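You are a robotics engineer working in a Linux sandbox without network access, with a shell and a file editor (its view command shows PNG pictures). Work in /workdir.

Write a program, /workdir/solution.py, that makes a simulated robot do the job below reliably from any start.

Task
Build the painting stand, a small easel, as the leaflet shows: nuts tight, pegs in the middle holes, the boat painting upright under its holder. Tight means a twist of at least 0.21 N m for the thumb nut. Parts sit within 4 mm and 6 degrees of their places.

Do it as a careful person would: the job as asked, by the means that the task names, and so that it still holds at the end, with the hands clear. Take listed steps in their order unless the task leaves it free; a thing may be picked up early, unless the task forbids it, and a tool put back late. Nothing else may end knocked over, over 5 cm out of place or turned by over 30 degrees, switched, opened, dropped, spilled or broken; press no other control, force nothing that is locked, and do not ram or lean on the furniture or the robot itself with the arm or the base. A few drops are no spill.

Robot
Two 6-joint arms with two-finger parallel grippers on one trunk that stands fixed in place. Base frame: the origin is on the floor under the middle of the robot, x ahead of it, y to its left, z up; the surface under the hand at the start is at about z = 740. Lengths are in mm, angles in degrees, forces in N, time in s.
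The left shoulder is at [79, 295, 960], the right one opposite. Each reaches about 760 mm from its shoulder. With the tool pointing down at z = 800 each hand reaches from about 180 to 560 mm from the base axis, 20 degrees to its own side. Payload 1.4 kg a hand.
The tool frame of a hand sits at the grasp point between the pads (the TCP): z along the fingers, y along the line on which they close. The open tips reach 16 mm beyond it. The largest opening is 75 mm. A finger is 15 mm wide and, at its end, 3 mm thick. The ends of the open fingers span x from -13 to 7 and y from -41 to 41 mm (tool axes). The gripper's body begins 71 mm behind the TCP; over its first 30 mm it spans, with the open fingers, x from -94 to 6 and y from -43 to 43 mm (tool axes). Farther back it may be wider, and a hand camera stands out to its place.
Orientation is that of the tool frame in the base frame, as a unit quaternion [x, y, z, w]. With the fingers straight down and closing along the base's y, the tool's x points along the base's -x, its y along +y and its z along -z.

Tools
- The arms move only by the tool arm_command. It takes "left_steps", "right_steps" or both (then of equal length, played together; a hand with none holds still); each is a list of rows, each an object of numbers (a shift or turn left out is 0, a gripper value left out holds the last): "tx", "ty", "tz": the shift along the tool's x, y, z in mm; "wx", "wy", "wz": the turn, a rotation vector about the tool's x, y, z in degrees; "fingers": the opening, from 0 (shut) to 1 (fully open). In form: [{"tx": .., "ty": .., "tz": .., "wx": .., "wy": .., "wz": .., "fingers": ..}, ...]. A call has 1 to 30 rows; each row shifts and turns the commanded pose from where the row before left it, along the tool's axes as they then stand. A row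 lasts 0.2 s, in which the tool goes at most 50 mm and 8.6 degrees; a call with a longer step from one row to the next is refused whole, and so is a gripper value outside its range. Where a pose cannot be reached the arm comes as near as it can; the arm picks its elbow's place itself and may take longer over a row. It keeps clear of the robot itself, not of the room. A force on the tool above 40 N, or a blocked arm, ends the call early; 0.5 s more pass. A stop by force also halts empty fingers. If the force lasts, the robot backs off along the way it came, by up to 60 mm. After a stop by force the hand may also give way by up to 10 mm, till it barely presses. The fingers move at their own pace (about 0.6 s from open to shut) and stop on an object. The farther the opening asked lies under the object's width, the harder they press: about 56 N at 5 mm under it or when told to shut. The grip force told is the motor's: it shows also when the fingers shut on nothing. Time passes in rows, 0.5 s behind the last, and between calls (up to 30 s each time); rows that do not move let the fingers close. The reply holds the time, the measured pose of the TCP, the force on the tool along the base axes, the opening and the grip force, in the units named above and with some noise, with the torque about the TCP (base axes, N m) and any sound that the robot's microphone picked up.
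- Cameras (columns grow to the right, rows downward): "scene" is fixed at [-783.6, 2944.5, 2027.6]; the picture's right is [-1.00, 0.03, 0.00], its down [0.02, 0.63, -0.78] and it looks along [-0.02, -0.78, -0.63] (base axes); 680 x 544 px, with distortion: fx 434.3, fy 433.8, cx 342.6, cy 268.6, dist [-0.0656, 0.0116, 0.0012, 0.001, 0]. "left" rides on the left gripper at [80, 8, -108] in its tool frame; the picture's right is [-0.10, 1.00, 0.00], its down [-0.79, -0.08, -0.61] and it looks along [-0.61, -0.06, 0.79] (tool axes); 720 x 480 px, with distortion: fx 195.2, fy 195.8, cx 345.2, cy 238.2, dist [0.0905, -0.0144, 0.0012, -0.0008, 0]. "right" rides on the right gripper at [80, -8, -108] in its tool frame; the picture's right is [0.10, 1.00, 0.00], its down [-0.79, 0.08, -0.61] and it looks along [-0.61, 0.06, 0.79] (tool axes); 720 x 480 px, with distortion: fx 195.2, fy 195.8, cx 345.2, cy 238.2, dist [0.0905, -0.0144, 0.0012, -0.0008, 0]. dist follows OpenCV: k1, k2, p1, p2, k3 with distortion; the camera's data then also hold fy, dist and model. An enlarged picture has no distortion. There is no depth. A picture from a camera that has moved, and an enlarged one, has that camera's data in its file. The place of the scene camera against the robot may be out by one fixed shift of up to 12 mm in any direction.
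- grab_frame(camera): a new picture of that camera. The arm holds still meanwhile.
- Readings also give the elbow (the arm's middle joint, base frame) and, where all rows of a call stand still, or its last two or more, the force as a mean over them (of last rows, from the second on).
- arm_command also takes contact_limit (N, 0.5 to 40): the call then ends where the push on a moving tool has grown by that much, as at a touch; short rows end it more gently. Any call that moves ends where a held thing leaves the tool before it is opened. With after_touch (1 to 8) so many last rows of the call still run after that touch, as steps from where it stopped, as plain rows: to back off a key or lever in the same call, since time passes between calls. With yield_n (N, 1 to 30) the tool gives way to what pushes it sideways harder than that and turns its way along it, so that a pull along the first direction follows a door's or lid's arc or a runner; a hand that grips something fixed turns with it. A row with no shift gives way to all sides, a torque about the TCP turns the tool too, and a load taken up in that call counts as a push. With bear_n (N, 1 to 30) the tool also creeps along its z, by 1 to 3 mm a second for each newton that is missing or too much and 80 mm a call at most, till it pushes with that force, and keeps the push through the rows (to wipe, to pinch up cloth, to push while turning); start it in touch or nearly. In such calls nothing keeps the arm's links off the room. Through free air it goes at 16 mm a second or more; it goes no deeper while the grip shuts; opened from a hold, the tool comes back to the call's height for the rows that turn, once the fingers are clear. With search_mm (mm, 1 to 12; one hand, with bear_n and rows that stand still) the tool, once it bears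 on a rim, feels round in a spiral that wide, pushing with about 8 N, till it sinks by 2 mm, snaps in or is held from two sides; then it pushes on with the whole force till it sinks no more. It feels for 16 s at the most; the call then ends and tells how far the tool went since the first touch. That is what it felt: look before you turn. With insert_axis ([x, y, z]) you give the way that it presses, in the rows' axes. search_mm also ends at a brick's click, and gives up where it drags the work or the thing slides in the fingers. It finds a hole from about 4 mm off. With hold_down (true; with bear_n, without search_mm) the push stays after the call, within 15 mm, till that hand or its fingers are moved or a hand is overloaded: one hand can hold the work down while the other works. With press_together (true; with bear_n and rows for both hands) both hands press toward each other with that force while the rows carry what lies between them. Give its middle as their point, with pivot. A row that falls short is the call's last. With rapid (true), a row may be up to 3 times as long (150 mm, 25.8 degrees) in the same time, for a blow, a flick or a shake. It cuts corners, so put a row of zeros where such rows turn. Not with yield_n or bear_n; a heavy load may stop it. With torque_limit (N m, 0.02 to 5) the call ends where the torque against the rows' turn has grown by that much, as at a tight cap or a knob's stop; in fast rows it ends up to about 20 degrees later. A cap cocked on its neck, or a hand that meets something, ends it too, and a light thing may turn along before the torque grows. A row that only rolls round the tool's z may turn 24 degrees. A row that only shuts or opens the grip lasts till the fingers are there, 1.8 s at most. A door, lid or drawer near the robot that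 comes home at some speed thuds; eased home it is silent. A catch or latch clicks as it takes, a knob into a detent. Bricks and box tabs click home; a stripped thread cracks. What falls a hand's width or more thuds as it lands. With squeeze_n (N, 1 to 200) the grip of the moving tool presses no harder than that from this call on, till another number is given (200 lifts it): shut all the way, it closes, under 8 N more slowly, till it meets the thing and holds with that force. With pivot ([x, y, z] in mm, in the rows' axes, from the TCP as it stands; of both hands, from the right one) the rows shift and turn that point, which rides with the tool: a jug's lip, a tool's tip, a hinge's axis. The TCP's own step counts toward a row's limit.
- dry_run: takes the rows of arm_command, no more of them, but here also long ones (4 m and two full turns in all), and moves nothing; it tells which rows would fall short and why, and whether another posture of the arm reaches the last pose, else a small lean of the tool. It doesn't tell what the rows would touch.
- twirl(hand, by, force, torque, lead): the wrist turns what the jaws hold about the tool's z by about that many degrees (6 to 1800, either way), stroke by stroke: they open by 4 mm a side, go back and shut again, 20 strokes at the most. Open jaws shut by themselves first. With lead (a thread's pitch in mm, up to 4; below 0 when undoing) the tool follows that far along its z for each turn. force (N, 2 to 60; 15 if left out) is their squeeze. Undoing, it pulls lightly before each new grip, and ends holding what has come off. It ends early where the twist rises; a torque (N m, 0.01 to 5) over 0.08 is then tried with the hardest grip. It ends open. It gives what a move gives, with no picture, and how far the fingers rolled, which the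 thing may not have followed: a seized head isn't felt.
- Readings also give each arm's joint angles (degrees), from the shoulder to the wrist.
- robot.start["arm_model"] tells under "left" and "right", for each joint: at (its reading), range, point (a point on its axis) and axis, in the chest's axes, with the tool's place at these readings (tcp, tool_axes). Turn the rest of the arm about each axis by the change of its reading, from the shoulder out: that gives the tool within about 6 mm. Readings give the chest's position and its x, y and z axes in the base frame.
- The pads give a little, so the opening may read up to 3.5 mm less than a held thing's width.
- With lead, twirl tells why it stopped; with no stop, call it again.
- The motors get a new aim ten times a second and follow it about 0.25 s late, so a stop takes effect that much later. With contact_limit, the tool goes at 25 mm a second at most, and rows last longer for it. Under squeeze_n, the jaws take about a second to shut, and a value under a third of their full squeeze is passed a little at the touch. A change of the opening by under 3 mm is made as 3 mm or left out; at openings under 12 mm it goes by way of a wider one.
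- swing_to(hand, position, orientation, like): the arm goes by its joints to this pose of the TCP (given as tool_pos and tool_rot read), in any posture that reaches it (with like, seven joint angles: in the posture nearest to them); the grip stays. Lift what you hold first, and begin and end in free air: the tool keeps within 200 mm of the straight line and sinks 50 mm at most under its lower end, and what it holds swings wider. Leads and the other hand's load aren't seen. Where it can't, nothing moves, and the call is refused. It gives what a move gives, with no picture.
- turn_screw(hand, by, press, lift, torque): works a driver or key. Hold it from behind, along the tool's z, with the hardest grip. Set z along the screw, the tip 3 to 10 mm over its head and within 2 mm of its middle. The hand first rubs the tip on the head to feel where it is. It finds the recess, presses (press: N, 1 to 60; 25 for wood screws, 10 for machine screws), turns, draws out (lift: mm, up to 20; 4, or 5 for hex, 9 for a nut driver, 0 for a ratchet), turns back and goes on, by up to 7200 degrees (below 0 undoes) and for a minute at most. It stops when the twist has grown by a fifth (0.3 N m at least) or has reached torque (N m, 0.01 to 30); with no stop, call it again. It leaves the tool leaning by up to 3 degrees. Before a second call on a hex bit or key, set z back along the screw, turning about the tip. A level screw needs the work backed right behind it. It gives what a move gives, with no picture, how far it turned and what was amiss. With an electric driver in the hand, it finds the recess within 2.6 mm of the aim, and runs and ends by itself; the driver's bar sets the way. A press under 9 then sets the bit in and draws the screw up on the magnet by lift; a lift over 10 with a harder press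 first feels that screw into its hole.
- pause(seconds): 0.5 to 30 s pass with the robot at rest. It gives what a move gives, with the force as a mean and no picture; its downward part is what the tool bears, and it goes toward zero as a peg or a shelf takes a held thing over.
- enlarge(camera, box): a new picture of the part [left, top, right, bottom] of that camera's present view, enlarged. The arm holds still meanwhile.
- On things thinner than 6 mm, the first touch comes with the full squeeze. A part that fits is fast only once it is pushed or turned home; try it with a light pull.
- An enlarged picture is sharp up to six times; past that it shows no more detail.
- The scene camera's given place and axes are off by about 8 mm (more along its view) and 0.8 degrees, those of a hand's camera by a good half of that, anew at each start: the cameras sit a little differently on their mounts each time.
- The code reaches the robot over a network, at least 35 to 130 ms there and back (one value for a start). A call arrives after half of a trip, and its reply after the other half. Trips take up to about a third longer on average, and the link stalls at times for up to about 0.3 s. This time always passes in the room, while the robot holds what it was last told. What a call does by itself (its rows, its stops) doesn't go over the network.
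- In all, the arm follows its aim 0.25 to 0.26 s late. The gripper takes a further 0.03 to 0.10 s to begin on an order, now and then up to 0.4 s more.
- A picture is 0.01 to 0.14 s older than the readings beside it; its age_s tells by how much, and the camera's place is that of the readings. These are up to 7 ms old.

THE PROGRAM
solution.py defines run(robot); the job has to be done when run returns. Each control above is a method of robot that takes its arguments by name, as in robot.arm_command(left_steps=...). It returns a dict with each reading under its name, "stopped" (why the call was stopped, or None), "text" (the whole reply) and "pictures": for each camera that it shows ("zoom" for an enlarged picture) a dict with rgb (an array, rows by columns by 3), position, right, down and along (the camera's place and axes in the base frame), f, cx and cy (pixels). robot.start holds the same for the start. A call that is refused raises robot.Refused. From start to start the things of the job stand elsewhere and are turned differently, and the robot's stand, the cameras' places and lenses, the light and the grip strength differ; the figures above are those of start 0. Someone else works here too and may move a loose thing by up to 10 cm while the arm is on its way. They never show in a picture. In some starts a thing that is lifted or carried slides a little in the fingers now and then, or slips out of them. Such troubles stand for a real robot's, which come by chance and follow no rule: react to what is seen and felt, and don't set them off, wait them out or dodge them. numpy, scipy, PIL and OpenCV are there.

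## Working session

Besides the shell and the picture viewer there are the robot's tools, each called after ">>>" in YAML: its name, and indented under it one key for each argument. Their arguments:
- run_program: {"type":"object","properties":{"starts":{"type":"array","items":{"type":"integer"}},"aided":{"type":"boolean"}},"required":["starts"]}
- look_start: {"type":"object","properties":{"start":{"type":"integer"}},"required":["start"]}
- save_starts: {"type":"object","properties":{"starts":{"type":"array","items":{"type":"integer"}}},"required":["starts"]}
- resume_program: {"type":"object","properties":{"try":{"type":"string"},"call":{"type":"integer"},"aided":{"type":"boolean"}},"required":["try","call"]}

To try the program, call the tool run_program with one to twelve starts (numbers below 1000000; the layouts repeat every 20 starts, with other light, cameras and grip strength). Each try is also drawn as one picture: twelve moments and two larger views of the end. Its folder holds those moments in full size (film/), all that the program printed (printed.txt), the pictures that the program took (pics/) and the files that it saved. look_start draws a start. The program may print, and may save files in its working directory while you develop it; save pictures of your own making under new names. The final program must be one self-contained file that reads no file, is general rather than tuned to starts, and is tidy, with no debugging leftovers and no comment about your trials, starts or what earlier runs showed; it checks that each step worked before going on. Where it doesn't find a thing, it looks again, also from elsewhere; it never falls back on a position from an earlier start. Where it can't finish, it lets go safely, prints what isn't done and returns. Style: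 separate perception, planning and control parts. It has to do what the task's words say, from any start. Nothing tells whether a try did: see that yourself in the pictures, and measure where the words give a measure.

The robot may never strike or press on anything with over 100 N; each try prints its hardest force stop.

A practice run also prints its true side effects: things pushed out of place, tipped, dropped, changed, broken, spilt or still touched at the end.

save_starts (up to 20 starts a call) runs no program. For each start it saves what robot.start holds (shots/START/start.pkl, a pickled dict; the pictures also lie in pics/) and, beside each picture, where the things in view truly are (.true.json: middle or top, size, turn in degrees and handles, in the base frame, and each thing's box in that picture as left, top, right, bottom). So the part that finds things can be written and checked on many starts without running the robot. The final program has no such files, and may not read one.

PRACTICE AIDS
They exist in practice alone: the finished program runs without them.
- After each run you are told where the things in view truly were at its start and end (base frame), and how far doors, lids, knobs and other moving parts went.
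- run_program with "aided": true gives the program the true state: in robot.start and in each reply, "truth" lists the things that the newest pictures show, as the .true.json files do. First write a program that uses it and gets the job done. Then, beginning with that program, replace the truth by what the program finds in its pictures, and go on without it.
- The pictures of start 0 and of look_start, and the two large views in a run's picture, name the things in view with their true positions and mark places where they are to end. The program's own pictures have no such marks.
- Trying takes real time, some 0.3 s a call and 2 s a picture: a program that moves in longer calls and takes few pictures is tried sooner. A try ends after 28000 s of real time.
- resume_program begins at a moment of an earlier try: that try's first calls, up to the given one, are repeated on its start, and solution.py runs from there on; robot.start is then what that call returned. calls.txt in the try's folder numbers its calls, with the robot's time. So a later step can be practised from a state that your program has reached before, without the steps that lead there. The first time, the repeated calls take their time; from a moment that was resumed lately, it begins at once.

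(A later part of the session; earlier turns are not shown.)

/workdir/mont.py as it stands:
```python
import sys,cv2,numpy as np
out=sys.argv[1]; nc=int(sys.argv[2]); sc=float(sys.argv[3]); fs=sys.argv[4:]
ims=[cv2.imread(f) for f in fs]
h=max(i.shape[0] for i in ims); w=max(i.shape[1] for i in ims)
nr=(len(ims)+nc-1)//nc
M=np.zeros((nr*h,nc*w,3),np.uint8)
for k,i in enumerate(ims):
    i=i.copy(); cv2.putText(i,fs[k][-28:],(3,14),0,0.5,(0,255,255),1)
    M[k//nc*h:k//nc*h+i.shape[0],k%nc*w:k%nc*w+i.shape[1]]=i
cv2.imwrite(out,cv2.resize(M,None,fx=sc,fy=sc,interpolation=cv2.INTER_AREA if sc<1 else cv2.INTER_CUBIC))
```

```bash
cd /workdir; ls -R runs/002_start1; head -c 1500 runs/002_start1/printed.txt; cat runs/002_start1/calls.txt
```

```text
runs/002_start1:
calls.txt
film
film.png
pics
printed.txt
solution.py

runs/002_start1/film:
00_0s.png
01_0s.png
02_0s.png
03_0s.png
04_0s.png
05_0s.png
06_3s.png
07_3s.png
08_3s.png
09_3s.png
10_3s.png
11_3s.png

runs/002_start1/pics:
000_left.json
000_left.png
000_right.json
000_right.png
000_scene.json
000_scene.png
002_left.json
002_left.png
003_zoom.json
003_zoom.png
005_left.json
005_left.png
/workdir/runs/002_start1 ['.link', 'solution.py', 'printed.txt', 'pics'] ['Refused', 'start']
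[{'name': 'easel base', 'centre': [445.0, -19.0, 775.0], 'size': [250.0, 220.0, 69.0], 'yaw': 176.0, 'tilt': 0, 'foot_top_z': [740.0, 809.0]}, {'name': 'easel upright', 'centre': [275.0, 339.0, 749.0], 'size': [24.0, 18.0, 211.0], 'yaw': 10.0, 'tilt': 90, 'foot_top_z': [740.0, 758.0]}, {'name': 'ledge peg', 'centre': [263.0, -185.0, 758.0], 'size': [20.0, 20.0, 75.0], 'yaw': -95.0, 'tilt': 90, 'foot_top_z': [747.0, 769.0]}, {'name': 'easel upright', 'centre': [349.0, 294.0, 749.0], 'size': [24.0, 18.0, 211.0], 'yaw': -4.0, 'tilt': 90, 'foot_top_z': [740.0, 758.0]}, {'name': 'ledge peg', 'centre': [258.0, -246.0, 758.0], 'size': [20.0, 20.0, 75.0], 'yaw': -95.0, 'tilt': 90, 'foot_top_z': [747.0, 769.0]}, {'name': 'easel mast', 'centre': [200.0, 354.0, 746.0], 'size': [30.0, 12.0, 310.0], 'yaw': 4.0, 'tilt': 90, 'foot_top_z': [740.0, 752.0]}, {'name': 'cross rail', 'centre': [412.0, 327.0, 747.0], 'size': [236.0, 24.0, 14.0], 'yaw': -90.0, 'tilt': 0, 'foot_top_z': [740.0, 754.0]}, {'name': 'canvas ledge', 'centre': [473.0, 302.0, 755.0], 'size': [250.0, 44.0, 30.0], 'yaw': -94.0, 'tilt': 0, 'foot_top_z': [740.0, 770.0]}, {'name': 'canvas holder', 'centre': [370.0, -428.0, 751.0], 'size': [56.0, 52.0, 23.0], 'yaw': -78.0, 'tilt': 0, 'foot_top_z': [740.0, 763.0]}, {'name': 'boat painting', 'centre': [461.0, -310.0, 836.0], 'size': [130.0, 16.0, 180.0], 'yaw': -74.0, 'tilt': 0, 'foot_top_1 1.1 s swing_to
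2 1.2 s grab_frame
3 1.3 s enlarge
4 2.4 s swing_to
5 2.4 s grab_frame
6 3.2 s arm_command
```

View /workdir/runs/002_start1/film.png

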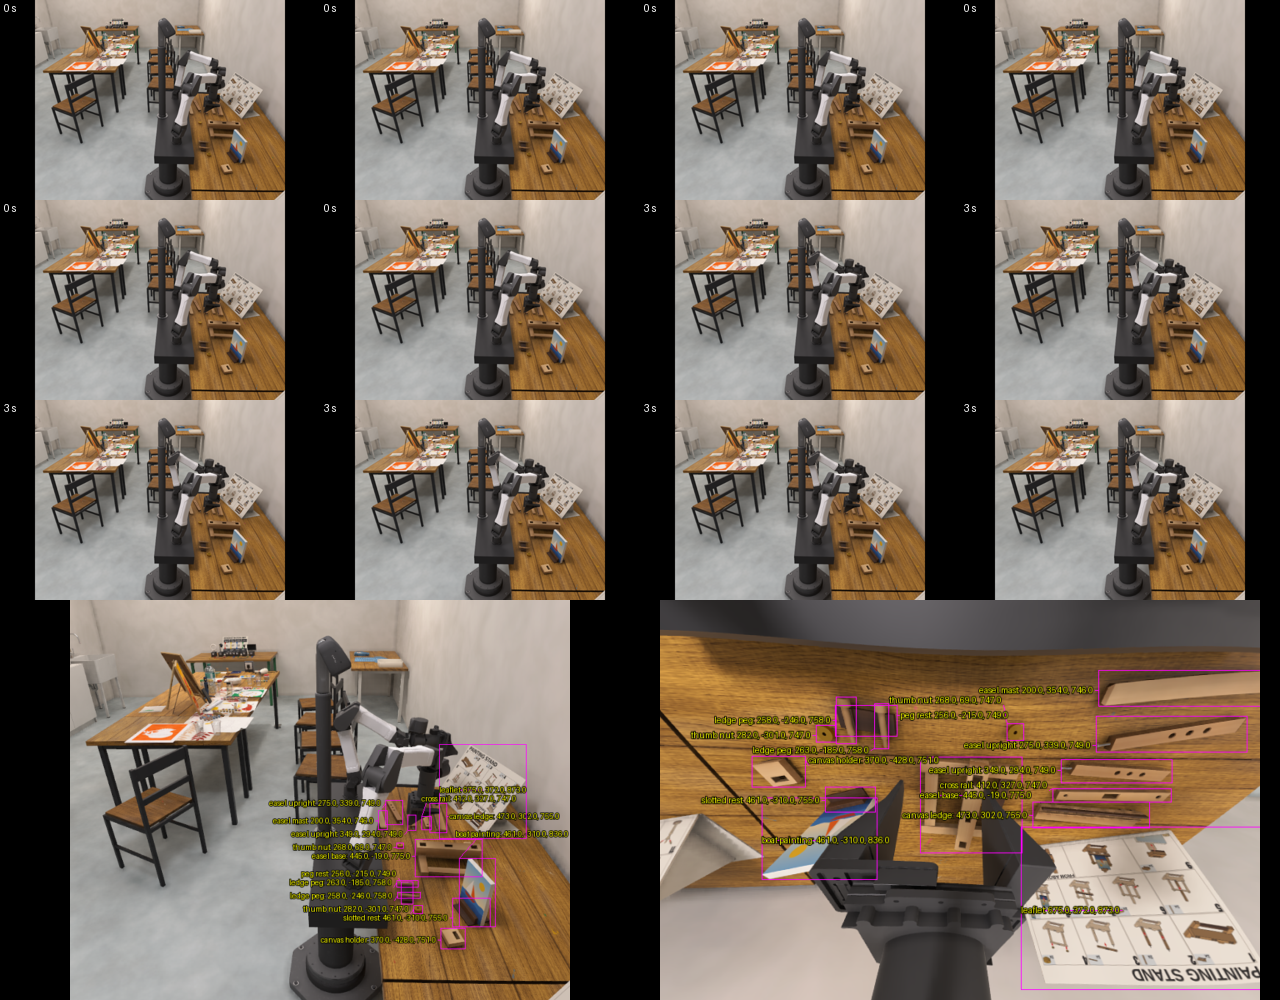

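```bash
cd /workdir; python3 mont.py v/a.png 2 1 runs/002_start1/pics/00{2_left,3_zoom,5_left}.png
```

```text
(no output)
```

View /workdir/v/a.png

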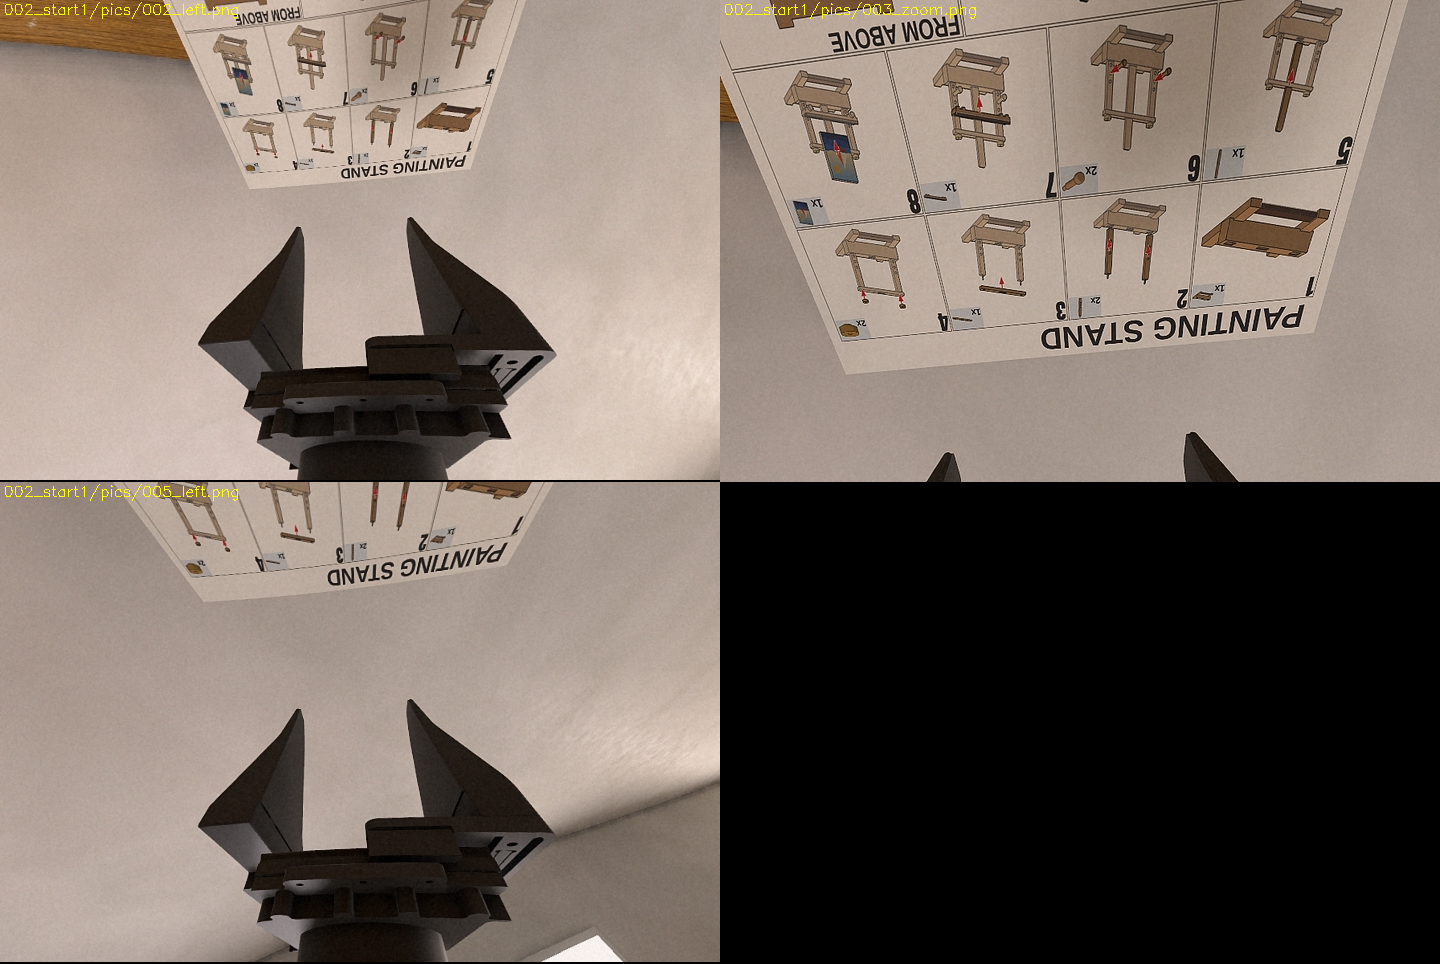

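```bash
cd /workdir; cat > solution.py <<'E'
import numpy as np, os, sys, time
from scipy.spatial.transform import Rotation as Rot
def proj(pic,P):
    d=np.array(P)-pic['position']; z=d@pic['along']; x=d@pic['right']/z; y=d@pic['down']/z
    k=pic['dist']; r2=x*x+y*y; g=1+k[0]*r2+k[1]*r2*r2
    return pic['cx']+pic['f']*x*g, pic['cy']+pic['f']*y*g
def run(robot):
    R=Rot.from_euler('z',16,degrees=True)*Rot.from_euler('y',-45,degrees=True)*Rot.from_quat([0,1,0,0])
    r=robot.swing_to(hand='left',position=[540,335,1050],orientation=list(R.as_quat()))
    r=robot.grab_frame(camera='left')
    r=robot.enlarge(camera='left',box=[160,0,560,250])
    for j in range(3):
        for i in range(3):
            r=robot.enlarge(camera='left',box=[170+i*120,j*70,170+i*120+135,j*70+90])
E
```

```text
(no output)
```

>>> run_program:
  starts: [1]

```text
start 1: the program ran to its end; ended at 2 s after 12 calls; force stops 0; side effects: none; picture: runs/003_start1/film.png
truly, at the start (base frame, mm): easel base middle [445.0, -19.0, 775.0], turned 176.0 degrees; easel upright middle [275.0, 339.0, 749.0], turned 10.0 degrees; ledge peg middle [263.0, -185.0, 758.0], turned -95.0 degrees; easel upright middle [349.0, 294.0, 749.0], turned -4.0 degrees; ledge peg middle [258.0, -246.0, 758.0], turned -95.0 degrees; easel mast middle [200.0, 354.0, 746.0], turned 4.0 degrees; cross rail middle [412.0, 327.0, 747.0], turned -90.0 degrees; canvas ledge middle [473.0, 302.0, 755.0], turned -94.0 degrees; canvas holder middle [370.0, -428.0, 751.0], turned -78.0 degrees; boat painting middle [461.0, -310.0, 836.0], turned -74.0 degrees; thumb nut middle [268.0, 69.0, 747.0], turned -123.0 degrees; thumb nut middle [282.0, -301.0, 747.0], turned -21.0 degrees; peg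 rest middle [256.0, -215.0, 749.0], turned -95.0 degrees; slotted rest middle [461.0, -310.0, 755.0], turned -74.0 degrees; leaflet middle [675.0, 372.0, 873.0], turned -74.0 degrees
truly, at the end (base frame, mm): easel base middle [445.0, -19.0, 775.0], turned 176.0 degrees; easel upright middle [275.0, 339.0, 749.0], turned 10.0 degrees; ledge peg middle [263.0, -185.0, 758.0], turned -95.0 degrees; easel upright middle [349.0, 294.0, 749.0], turned -4.0 degrees; ledge peg middle [258.0, -246.0, 758.0], turned -95.0 degrees; easel mast middle [200.0, 354.0, 746.0], turned 4.0 degrees; cross rail middle [412.0, 327.0, 747.0], turned -90.0 degrees; canvas ledge middle [473.0, 302.0, 755.0], turned -94.0 degrees; canvas holder middle [370.0, -428.0, 751.0], turned -78.0 degrees; boat painting middle [461.0, -310.0, 836.0], turned -74.0 degrees; thumb nut middle [268.0, 69.0, 747.0], turned -123.0 degrees; thumb nut middle [282.0, -301.0, 747.0], turned -21.0 degrees; leaflet middle [675.0, 372.0, 873.0], turned -74.0 degrees; peg rest middle [256.0, -215.0, 749.0], turned -95.0 degrees; slotted rest middle [461.0, -310.0, 755.0], turned -74.0 degrees
```

```bash
cd /workdir; python3 - <<'E'
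import cv2,glob,numpy as np
fs=sorted(glob.glob('runs/003_start1/pics/*zoom.png'))
ims=[cv2.imread(f)[::-1,::-1] for f in fs]
cv2.imwrite('v/a.png',cv2.resize(ims[0],None,fx=2,fy=2,interpolation=cv2.INTER_CUBIC))
ims=[i[:480,:720] for i in ims[1:]][::-1]
cv2.imwrite('v/b.png',np.vstack([np.hstack(ims[k*3:k*3+3]) for k in range(3)]))
E
```

```text
(no output)
```

View /workdir/v/a.png

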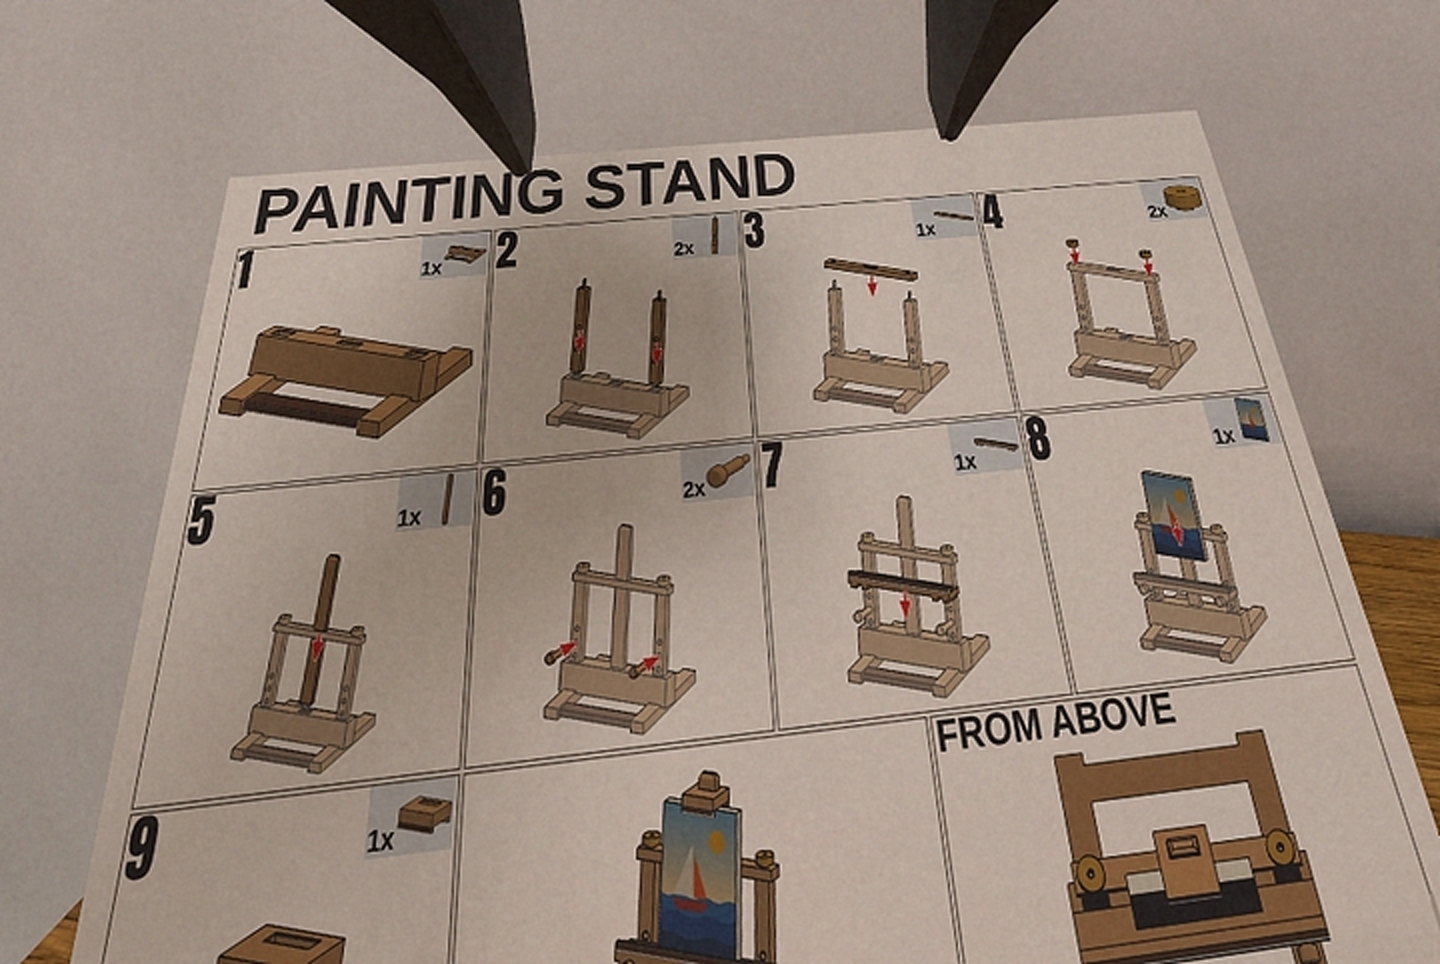

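View /workdir/v/b.png

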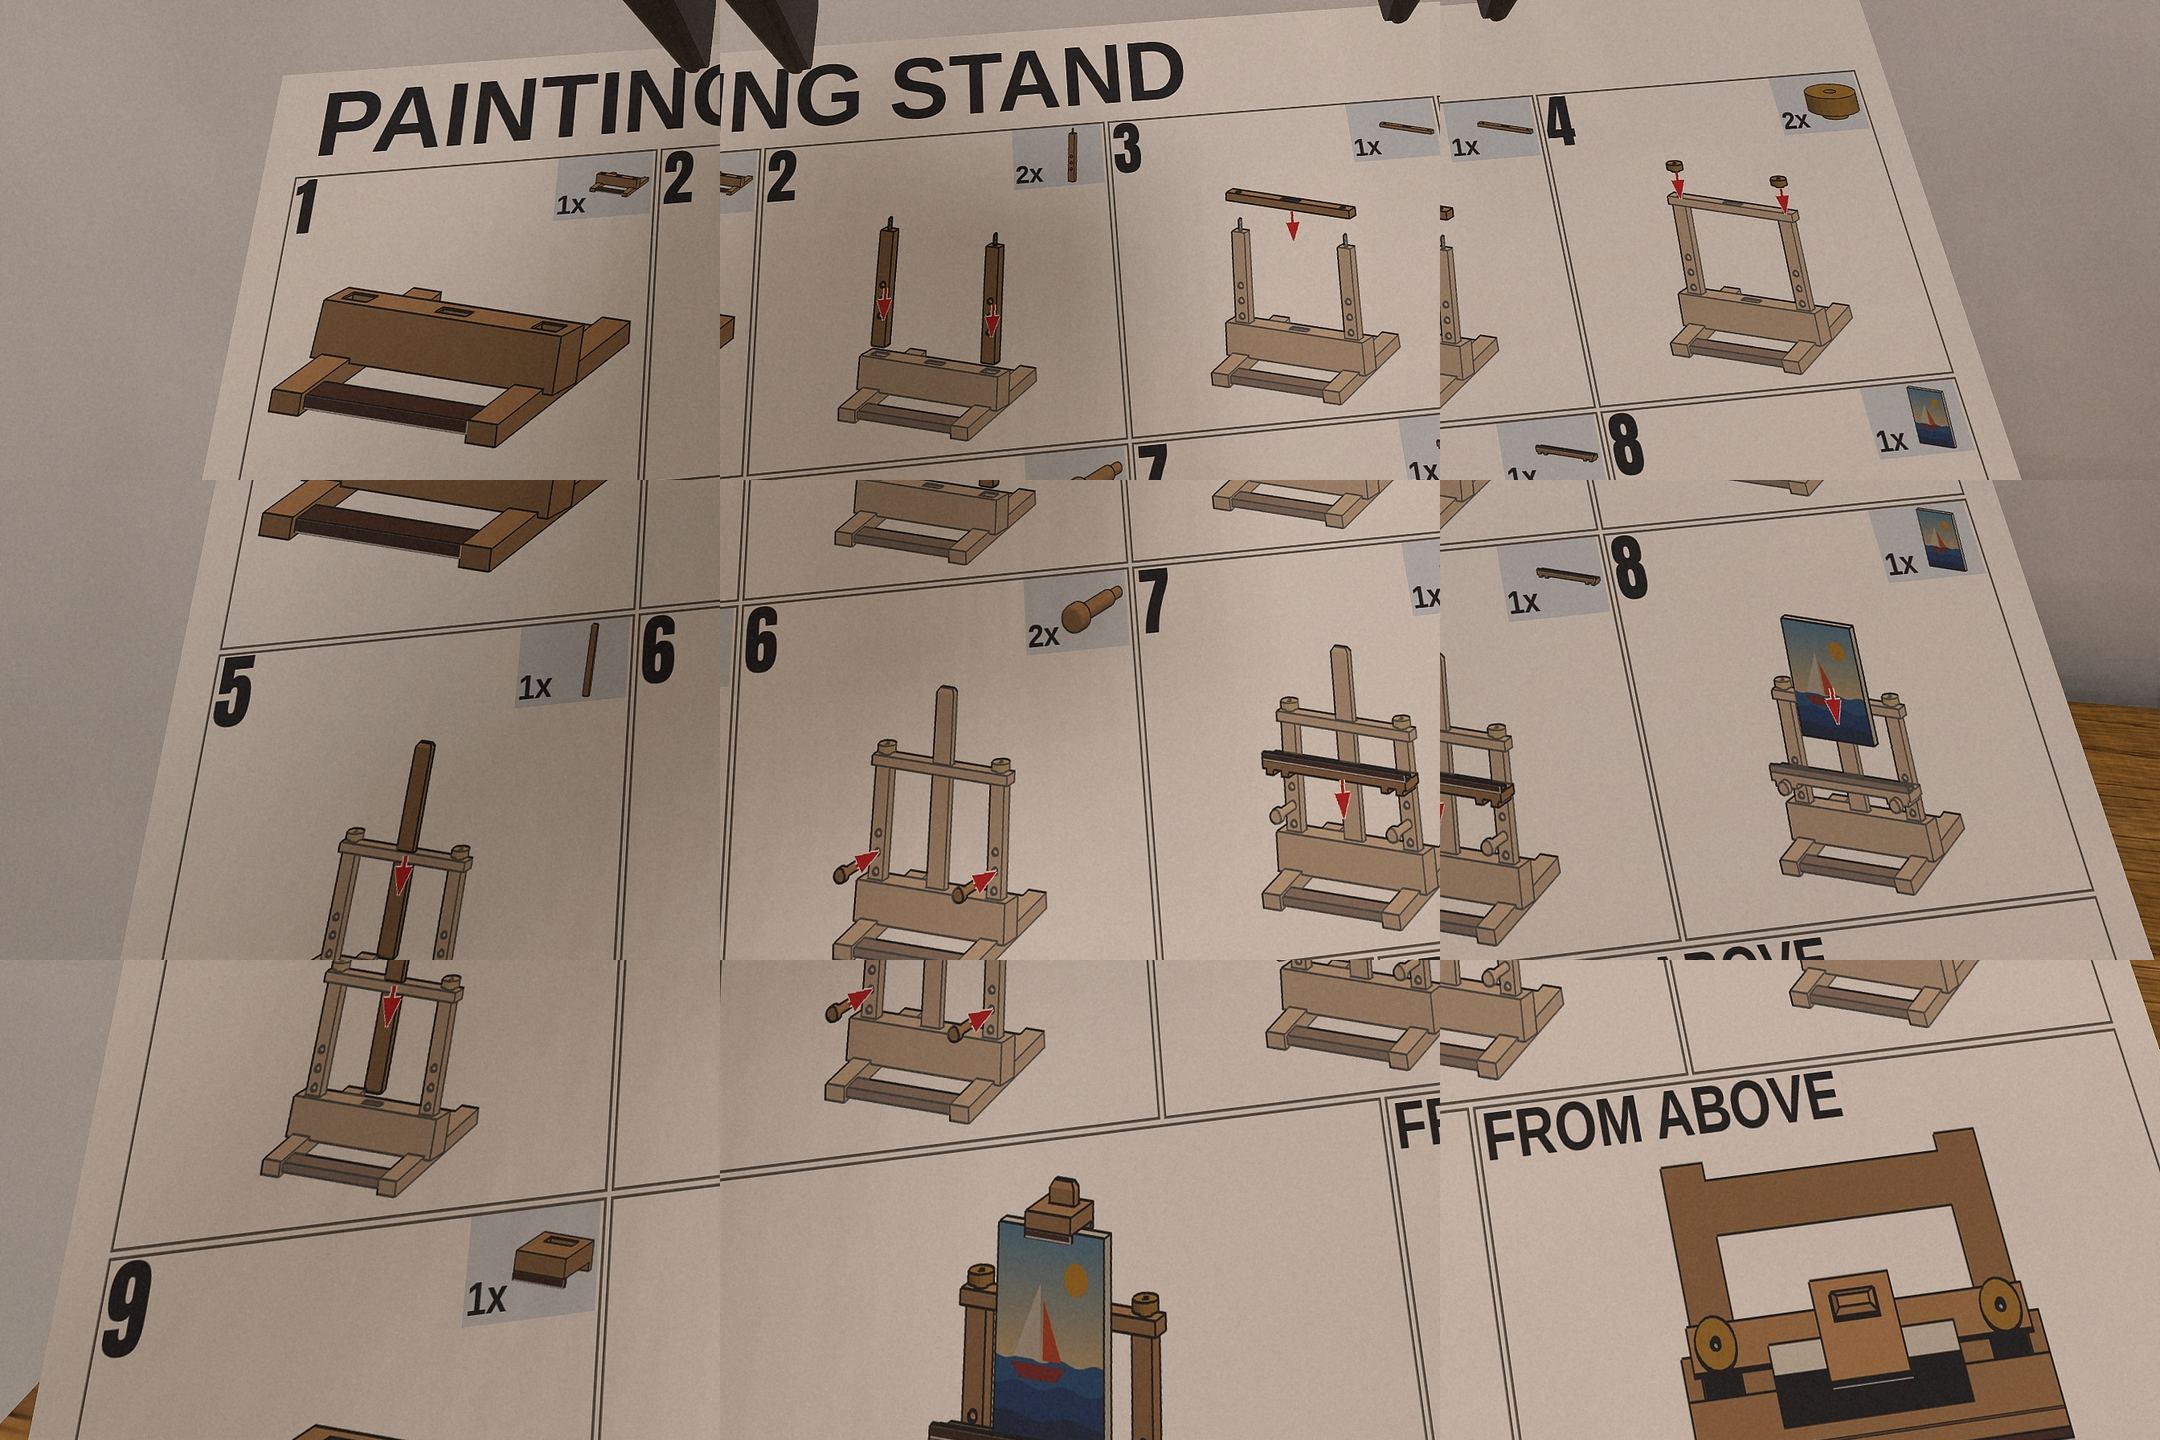

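```bash
cd /workdir; python3 mont.py v/a.png 4 0.7 shots/{4,5,6,7,8,9,10,11,12,13,14,15,16,17,18,19}/pics/000_right.png
```

```text
(no output)
```

View /workdir/v/a.png

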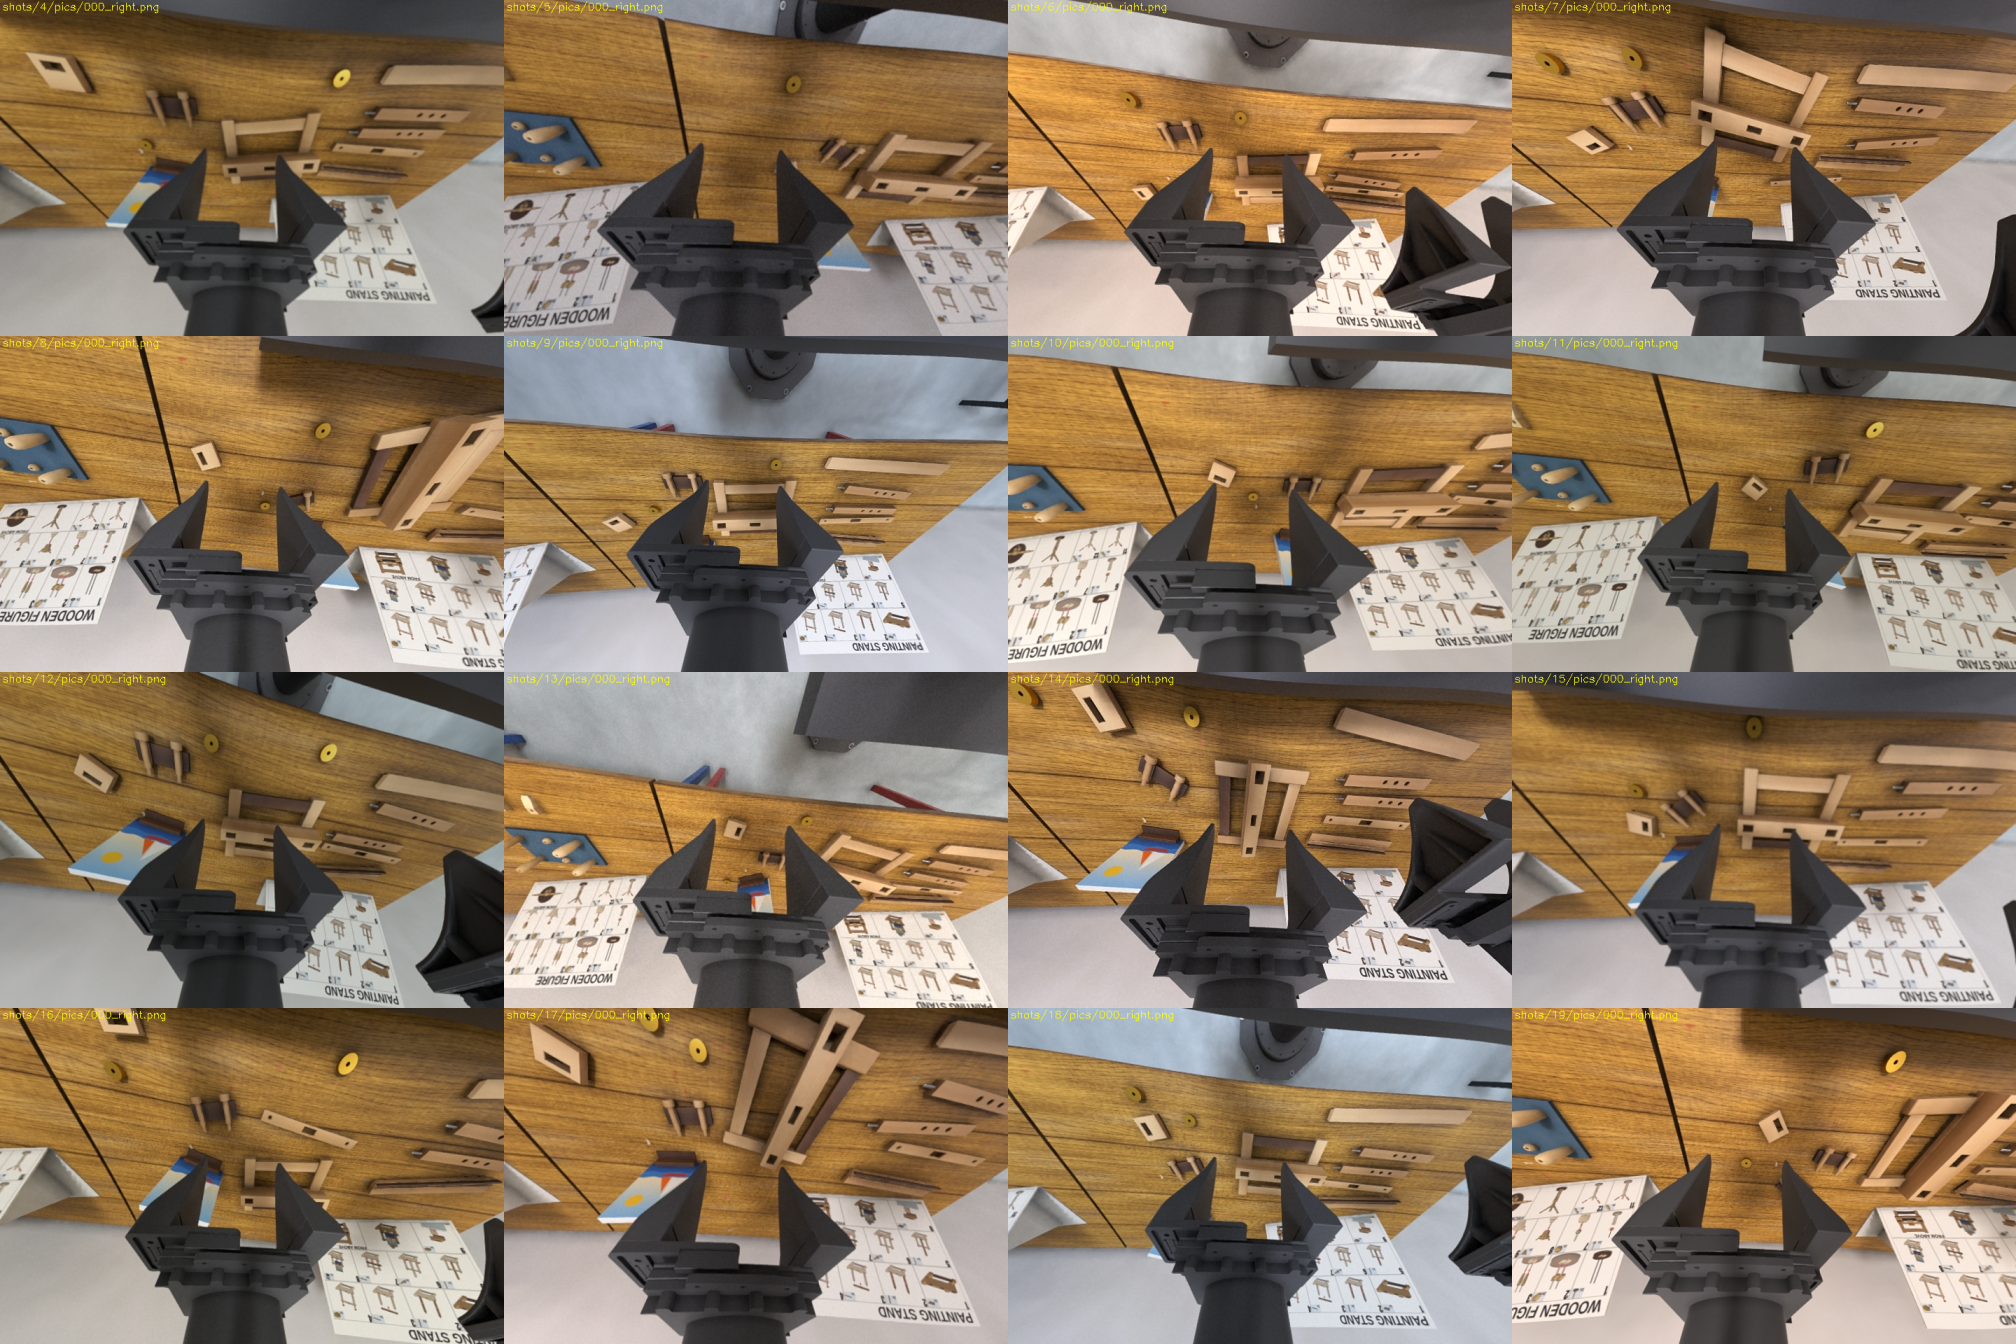

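```bash
cd /workdir; mkdir -p dev; cat > dev/kin0.py <<'E'
import numpy as np, pickle
from scipy.spatial.transform import Rotation as Rot
def fk_model(m,q):
    R=np.eye(3); t=np.zeros(3)
    for i in range(7):
        a=np.array(m['axis'][i]); 
        if not a.any(): continue
        a=a/np.linalg.norm(a); p=np.array(m['point'][i])
        Ri=Rot.from_rotvec(a*np.radians(q[i]-m['at'][i])).as_matrix()
        t=t+R@(p-Ri@p); R=R@Ri
    return R@np.array(m['tcp'])+t+[0,0,960], R@np.array(m['tool_axes']).T,R,t
if __name__=='__main__':
  np.set_printoptions(precision=3,suppress=True)
  for s in [0,1,5,13]:
    d=pickle.load(open(f'shots/{s}/start.pkl','rb'))
    for h in ['left','right']:
        m=d['arm_model'][h]
        q0=[0,0,0,90,90,90,0]
        print(s,h,fk_model(m,q0)[0],fk_model(m,q0)[1].ravel())
        for i in [0,1,3,4,5,6]:
            qq=[q0[k] if k<i else m['at'][k] for k in range(7)]
            _,_,R,t=fk_model(m,qq)
            if s==0: print('   ',i,R@m['point'][i]+t,R@m['axis'][i])
E
python3 dev/kin0.py
```

```text
0 left [ 280.909  299.987 1043.707] [-1. -0. -0. -0.  1. -0.  0. -0. -1.]
    0 [ 60.  300.  -40.9] [ 0.  0. -1.]
    1 [ 80.034 299.943   0.   ] [-0.  1.  0.]
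    3 [ 79.965 299.972 264.026] [-0.  1.  0.]
    4 [325.001 300.016 324.031] [-0.  1. -0.]
    5 [364.51  300.022 250.013] [ 1.  0. -0.]
    6 [324.943 300.015 214.73 ] [0. 0. 1.]
0 right [ 281.043 -299.951 1043.75 ] [-1. -0.  0. -0.  1.  0. -0. -0. -1.]
    0 [  60.  -300.   -40.9] [0. 0. 1.]
    1 [  80.021 -299.931    0.   ] [0. 1. 0.]
    3 [  79.98  -299.93   264.023] [0. 1. 0.]
    4 [ 325.003 -300.019  324.047] [0. 1. 0.]
    5 [ 364.496 -300.026  250.025] [-1.  0. -0.]
    6 [ 324.963 -299.986  214.745] [ 0.  0. -1.]
1 left [ 280.907  299.969 1043.712] [-1.  0. -0. -0.  1.  0.  0.  0. -1.]
1 right [ 280.994 -299.98  1043.672] [-1. -0. -0. -0.  1.  0.  0.  0. -1.]
5 left [ 281.005  299.999 1043.754] [-1. -0. -0. -0.  1.  0.  0.  0. -1.]
5 right [ 281.048 -299.989 1043.705] [-1. -0. -0.  0.  1. -0.  0. -0. -1.]
13 left [ 280.979  299.988 1043.681] [-1. -0. -0. -0.  1.  0.  0.  0. -1.]
13 right [ 280.95  -300.023 1043.677] [-1.  0.  0.  0.  1. -0. -0.  0. -1.]
```

```bash
cd /workdir; cat > dev/k.py <<'E'
import numpy as np, math
from scipy.spatial.transform import Rotation as Rot
def pose(R=None,p=(0,0,0)):
    T=np.eye(4)
    if R is not None: T[:3,:3]=R
    T[:3,3]=p; return T
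def inv(T): return pose(T[:3,:3].T,-T[:3,:3].T@T[:3,3])
def rot(axis,deg):
    v=np.eye(3)['xyz'.index(axis)] if isinstance(axis,str) else np.asarray(axis,float)/np.linalg.norm(axis)
    return Rot.from_rotvec(v*math.radians(deg)).as_matrix()
def ap(T,P): return np.asarray(P,float)@T[:3,:3].T+T[:3,3]
DOWN=np.diag([-1.,1,-1])
SIDE={'left':1,'right':-1}
LO=np.array([-148,-88,2,-88,2,-118.]); HI=np.array([173,118,175,88,178,118.])
def ik(hand,T):
    s=SIDE[hand]; x,z=T[:3,0],T[:3,2]
    W=T[:3,3]-166.3*z-44*x-[60,300*s,960]
    a=math.atan2(W[1],W[0]); rad=np.array([math.cos(a),math.sin(a),0]); n=np.array([-rad[1],rad[0],0])
    b=math.asin(np.clip(z@n,-1,1))
    ph=math.atan2(z@rad,-z[2])
    r=math.hypot(W[0],W[1])-20-74*math.sin(ph); h=W[2]+74*math.cos(ph)
    L1,L2=264,math.hypot(245,60); D=math.hypot(r,h)
    if D>L1+L2-1 or D<20: return None
    q2=math.atan2(r,h)-math.acos((L1*L1+D*D-L2*L2)/(2*L1*D))
    e=math.pi-math.acos((L1*L1+L2*L2-D*D)/(2*L1*L2))
    q4=e+math.atan2(60,245)
    q5=math.pi-ph-q2-q4
    R0=rot('z',math.degrees(a))@rot('y',-math.degrees(ph))@rot('x',math.degrees(b))@DOWN
    c=math.atan2(x@R0[:,1],x@R0[:,0])
    return np.degrees([-s*a,q2,q4,q5,math.pi/2+s*b,-s*c])
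def margin(hand,T):
    q=ik(hand,T)
    if q is None: return -99
    return min(np.minimum(q-LO,HI-q).min(),q[2]-25)
def tool(p,yaw=0,pitch=0,roll=0):
    return pose(rot('z',yaw)@rot('y',-pitch)@DOWN@rot('z',roll),p)
def reading(r,h): return pose(Rot.from_quat(r[h+'_tool_rot']).as_matrix(),r[h+'_tool_pos'])
def proj(pic,P):
    d=np.array(P,float)-pic['position']; z=d@pic['along']; x=d@pic['right']/z; y=d@pic['down']/z
    k=pic['dist']; r2=x*x+y*y; g=1+k[0]*r2+k[1]*r2*r2
    return np.array([pic['cx']+pic['f']*x*g, pic['cy']+pic['f']*y*g]).T
E
python3 - <<'E'
import sys; sys.path.insert(0,'dev')
from k import *; from kin0 import fk_model
import pickle
d=pickle.load(open('shots/0/start.pkl','rb'))
for h in SIDE:
    for q in [[10,20,0,100,30,60,40],[-30,-20,0,130,-30,130,-70]]:
        p,R,_,_=fk_model(d['arm_model'][h],q); print(ik(h,pose(R,p)).round(1))
E
cat dev/k.py > solution.py; cat >> solution.py <<'E'
def run(robot):
    th=robot.start['truth']
    def get(n,k=0): return [np.array(t['centre']) for t in th if t['name']==n][k]
    def shoot(h,P,yaw,pitch,dist,size,el=22):
        R=tool((0,0,0),yaw,pitch)
        d=ap(R,[-math.sin(math.radians(el-5)),0,math.cos(math.radians(el-5))])
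        eye=np.array(P)-dist*d
        T=pose(R[:3,:3],eye-ap(R,[80,8*SIDE[h],-108]))
        print('shoot',P,yaw,pitch,T[:3,3].round(),margin(h,T))
        try: r=robot.swing_to(hand=h,position=list(T[:3,3]),orientation=list(Rot.from_matrix(T[:3,:3]).as_quat()))
        except robot.Refused as e: print(e); return
        r=robot.grab_frame(camera=h); pic=r['pictures'][h]
        u,v=proj(pic,P); w=size/dist*195*0.5
        robot.enlarge(camera=h,box=[max(0,u-w),max(0,v-w*2/3),min(720,u+w),v+w*2/3])
    B=get('easel base')
    shoot('left',B,0,-10,330,400)
    shoot('left',B,-70,20,330,400)
    shoot('left',B,0,30,330,400)
    for n,sz in [('easel upright',280),('easel mast',380),('cross rail',300),('canvas ledge',320)]:
        shoot('left',get(n),0,-10,290,sz)
    shoot('left',get('canvas ledge'),0,35,300,320)
    shoot('left',get('canvas ledge'),-80,35,300,200)
    robot.swing_to(hand='left',position=[300,300,1000],orientation=[0,1,0,0])
    for n,sz in [('peg rest',170),('canvas holder',130),('thumb nut',130)]:
        shoot('right',get(n),0,-10,260,sz)
        shoot('right',get(n),60,20,270,sz)
    shoot('right',get('boat painting'),0,35,330,380)
E
```

```text
[ 10.  20. 100.  30.  60.  40.]
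[-30. -20. 130. -30. 130. -70.]
[ 10.  20. 100.  30.  60.  40.]
[-30. -20. 130. -30. 130. -70.]
```

>>> run_program:
  starts: [3]
  aided: true

```text
start 3: the program ran to its end; ended at 17 s after 39 calls; force stops 0; side effects: none; picture: runs/004_start3/film.png
truly, at the start (base frame, mm): easel base middle [413.0, 52.0, 775.0], turned -91.0 degrees; easel upright middle [325.0, 309.0, 749.0], turned -5.0 degrees; ledge peg middle [446.0, -153.0, 758.0], turned -121.0 degrees; easel upright middle [392.0, 344.0, 749.0], turned -5.0 degrees; ledge peg middle [414.0, -205.0, 758.0], turned -121.0 degrees; easel mast middle [242.0, 322.0, 746.0], turned -5.0 degrees; cross rail middle [464.0, 332.0, 747.0], turned -100.0 degrees; canvas ledge middle [556.0, 336.0, 755.0], turned -88.0 degrees; canvas holder middle [328.0, -379.0, 751.0], turned -25.0 degrees; boat painting middle [564.0, -225.0, 836.0], turned -88.0 degrees; thumb nut middle [277.0, -128.0, 747.0], turned 91.0 degrees; thumb nut middle [486.0, -305.0, 747.0], turned 173.0 degrees; peg rest middle [426.0, -176.0, 749.0], turned -121.0 degrees; slotted rest middle [564.0, -225.0, 755.0], turned -88.0 degrees
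truly, at the end (base frame, mm): easel base middle [413.0, 52.0, 775.0], turned -91.0 degrees; easel upright middle [325.0, 309.0, 749.0], turned -5.0 degrees; ledge peg middle [446.0, -153.0, 758.0], turned -121.0 degrees; easel upright middle [392.0, 344.0, 749.0], turned -5.0 degrees; ledge peg middle [414.0, -205.0, 758.0], turned -121.0 degrees; easel mast middle [242.0, 322.0, 746.0], turned -5.0 degrees; cross rail middle [464.0, 332.0, 747.0], turned -100.0 degrees; canvas ledge middle [556.0, 336.0, 755.0], turned -88.0 degrees; canvas holder middle [328.0, -379.0, 751.0], turned -25.0 degrees; boat painting middle [564.0, -225.0, 836.0], turned -88.0 degrees; thumb nut middle [486.0, -305.0, 747.0], turned 173.0 degrees; peg rest middle [426.0, -176.0, 749.0], turned -121.0 degrees; slotted rest middle [564.0, -225.0, 755.0], turned -88.0 degrees
shoot [413.  52. 775.] 0 -10 [433.  44. 982.] -99
it found no way there; nothing moved
shoot [413.  52. 775.] -70 20 [376. 131. 964.] 28.974241616996004
shoot [413.  52. 775.] 0 30 [295.  44. 947.] 39.91818418258007
shoot [325. 309. 749.] 0 -10 [350. 301. 917.] 14.364035538491422
shoot [242. 322. 746.] 0 -10 [267. 314. 914.] 20.11427854424285
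shoot [464. 332. 747.] 0 -10 [489. 324. 915.] -99
it found no way there; nothing moved
shoot [556. 336. 755.] 0 -10 [581. 328. 923.] -99
it found no way there; nothing moved
shoot [556. 336. 755.] 0 35 [447. 328. 897.] 55.159983913293104
shoot [556. 336. 755.] -80 35 [529. 442. 897.] -99
it found no way there; nothing moved
shoot [ 426. -176.  749.] 0 -10 [ 454. -168.  887.] -2.185421231168519
it found no way there; nothing moved
shoot [ 426. -176.  749.] 60 20 [ 394. -216.  891.] 44.9194235270819
shoot [ 328. -379.  751.] 0 -10 [ 356. -371.  889.] 18.93427872842244
shoot [ 328. -379.  751.] 60 20 [ 296. -419.  893.] 27.9250656248536
shoot [ 277. -128.  747.] 0 -10 [ 305. -120.  885.] 22.055976667835196
shoot [ 277. -128.  747.] 60 20 [ 245. -168.  889.] 36.78642977228563
shoot [ 564. -225.  836.] 0 35 [ 431. -217.  997.] 46.86914035583106
```

```bash
cd /workdir; python3 mont.py v/a.png 3 0.95 runs/004_start3/pics/*zoom.png
```

```text
(no output)
```

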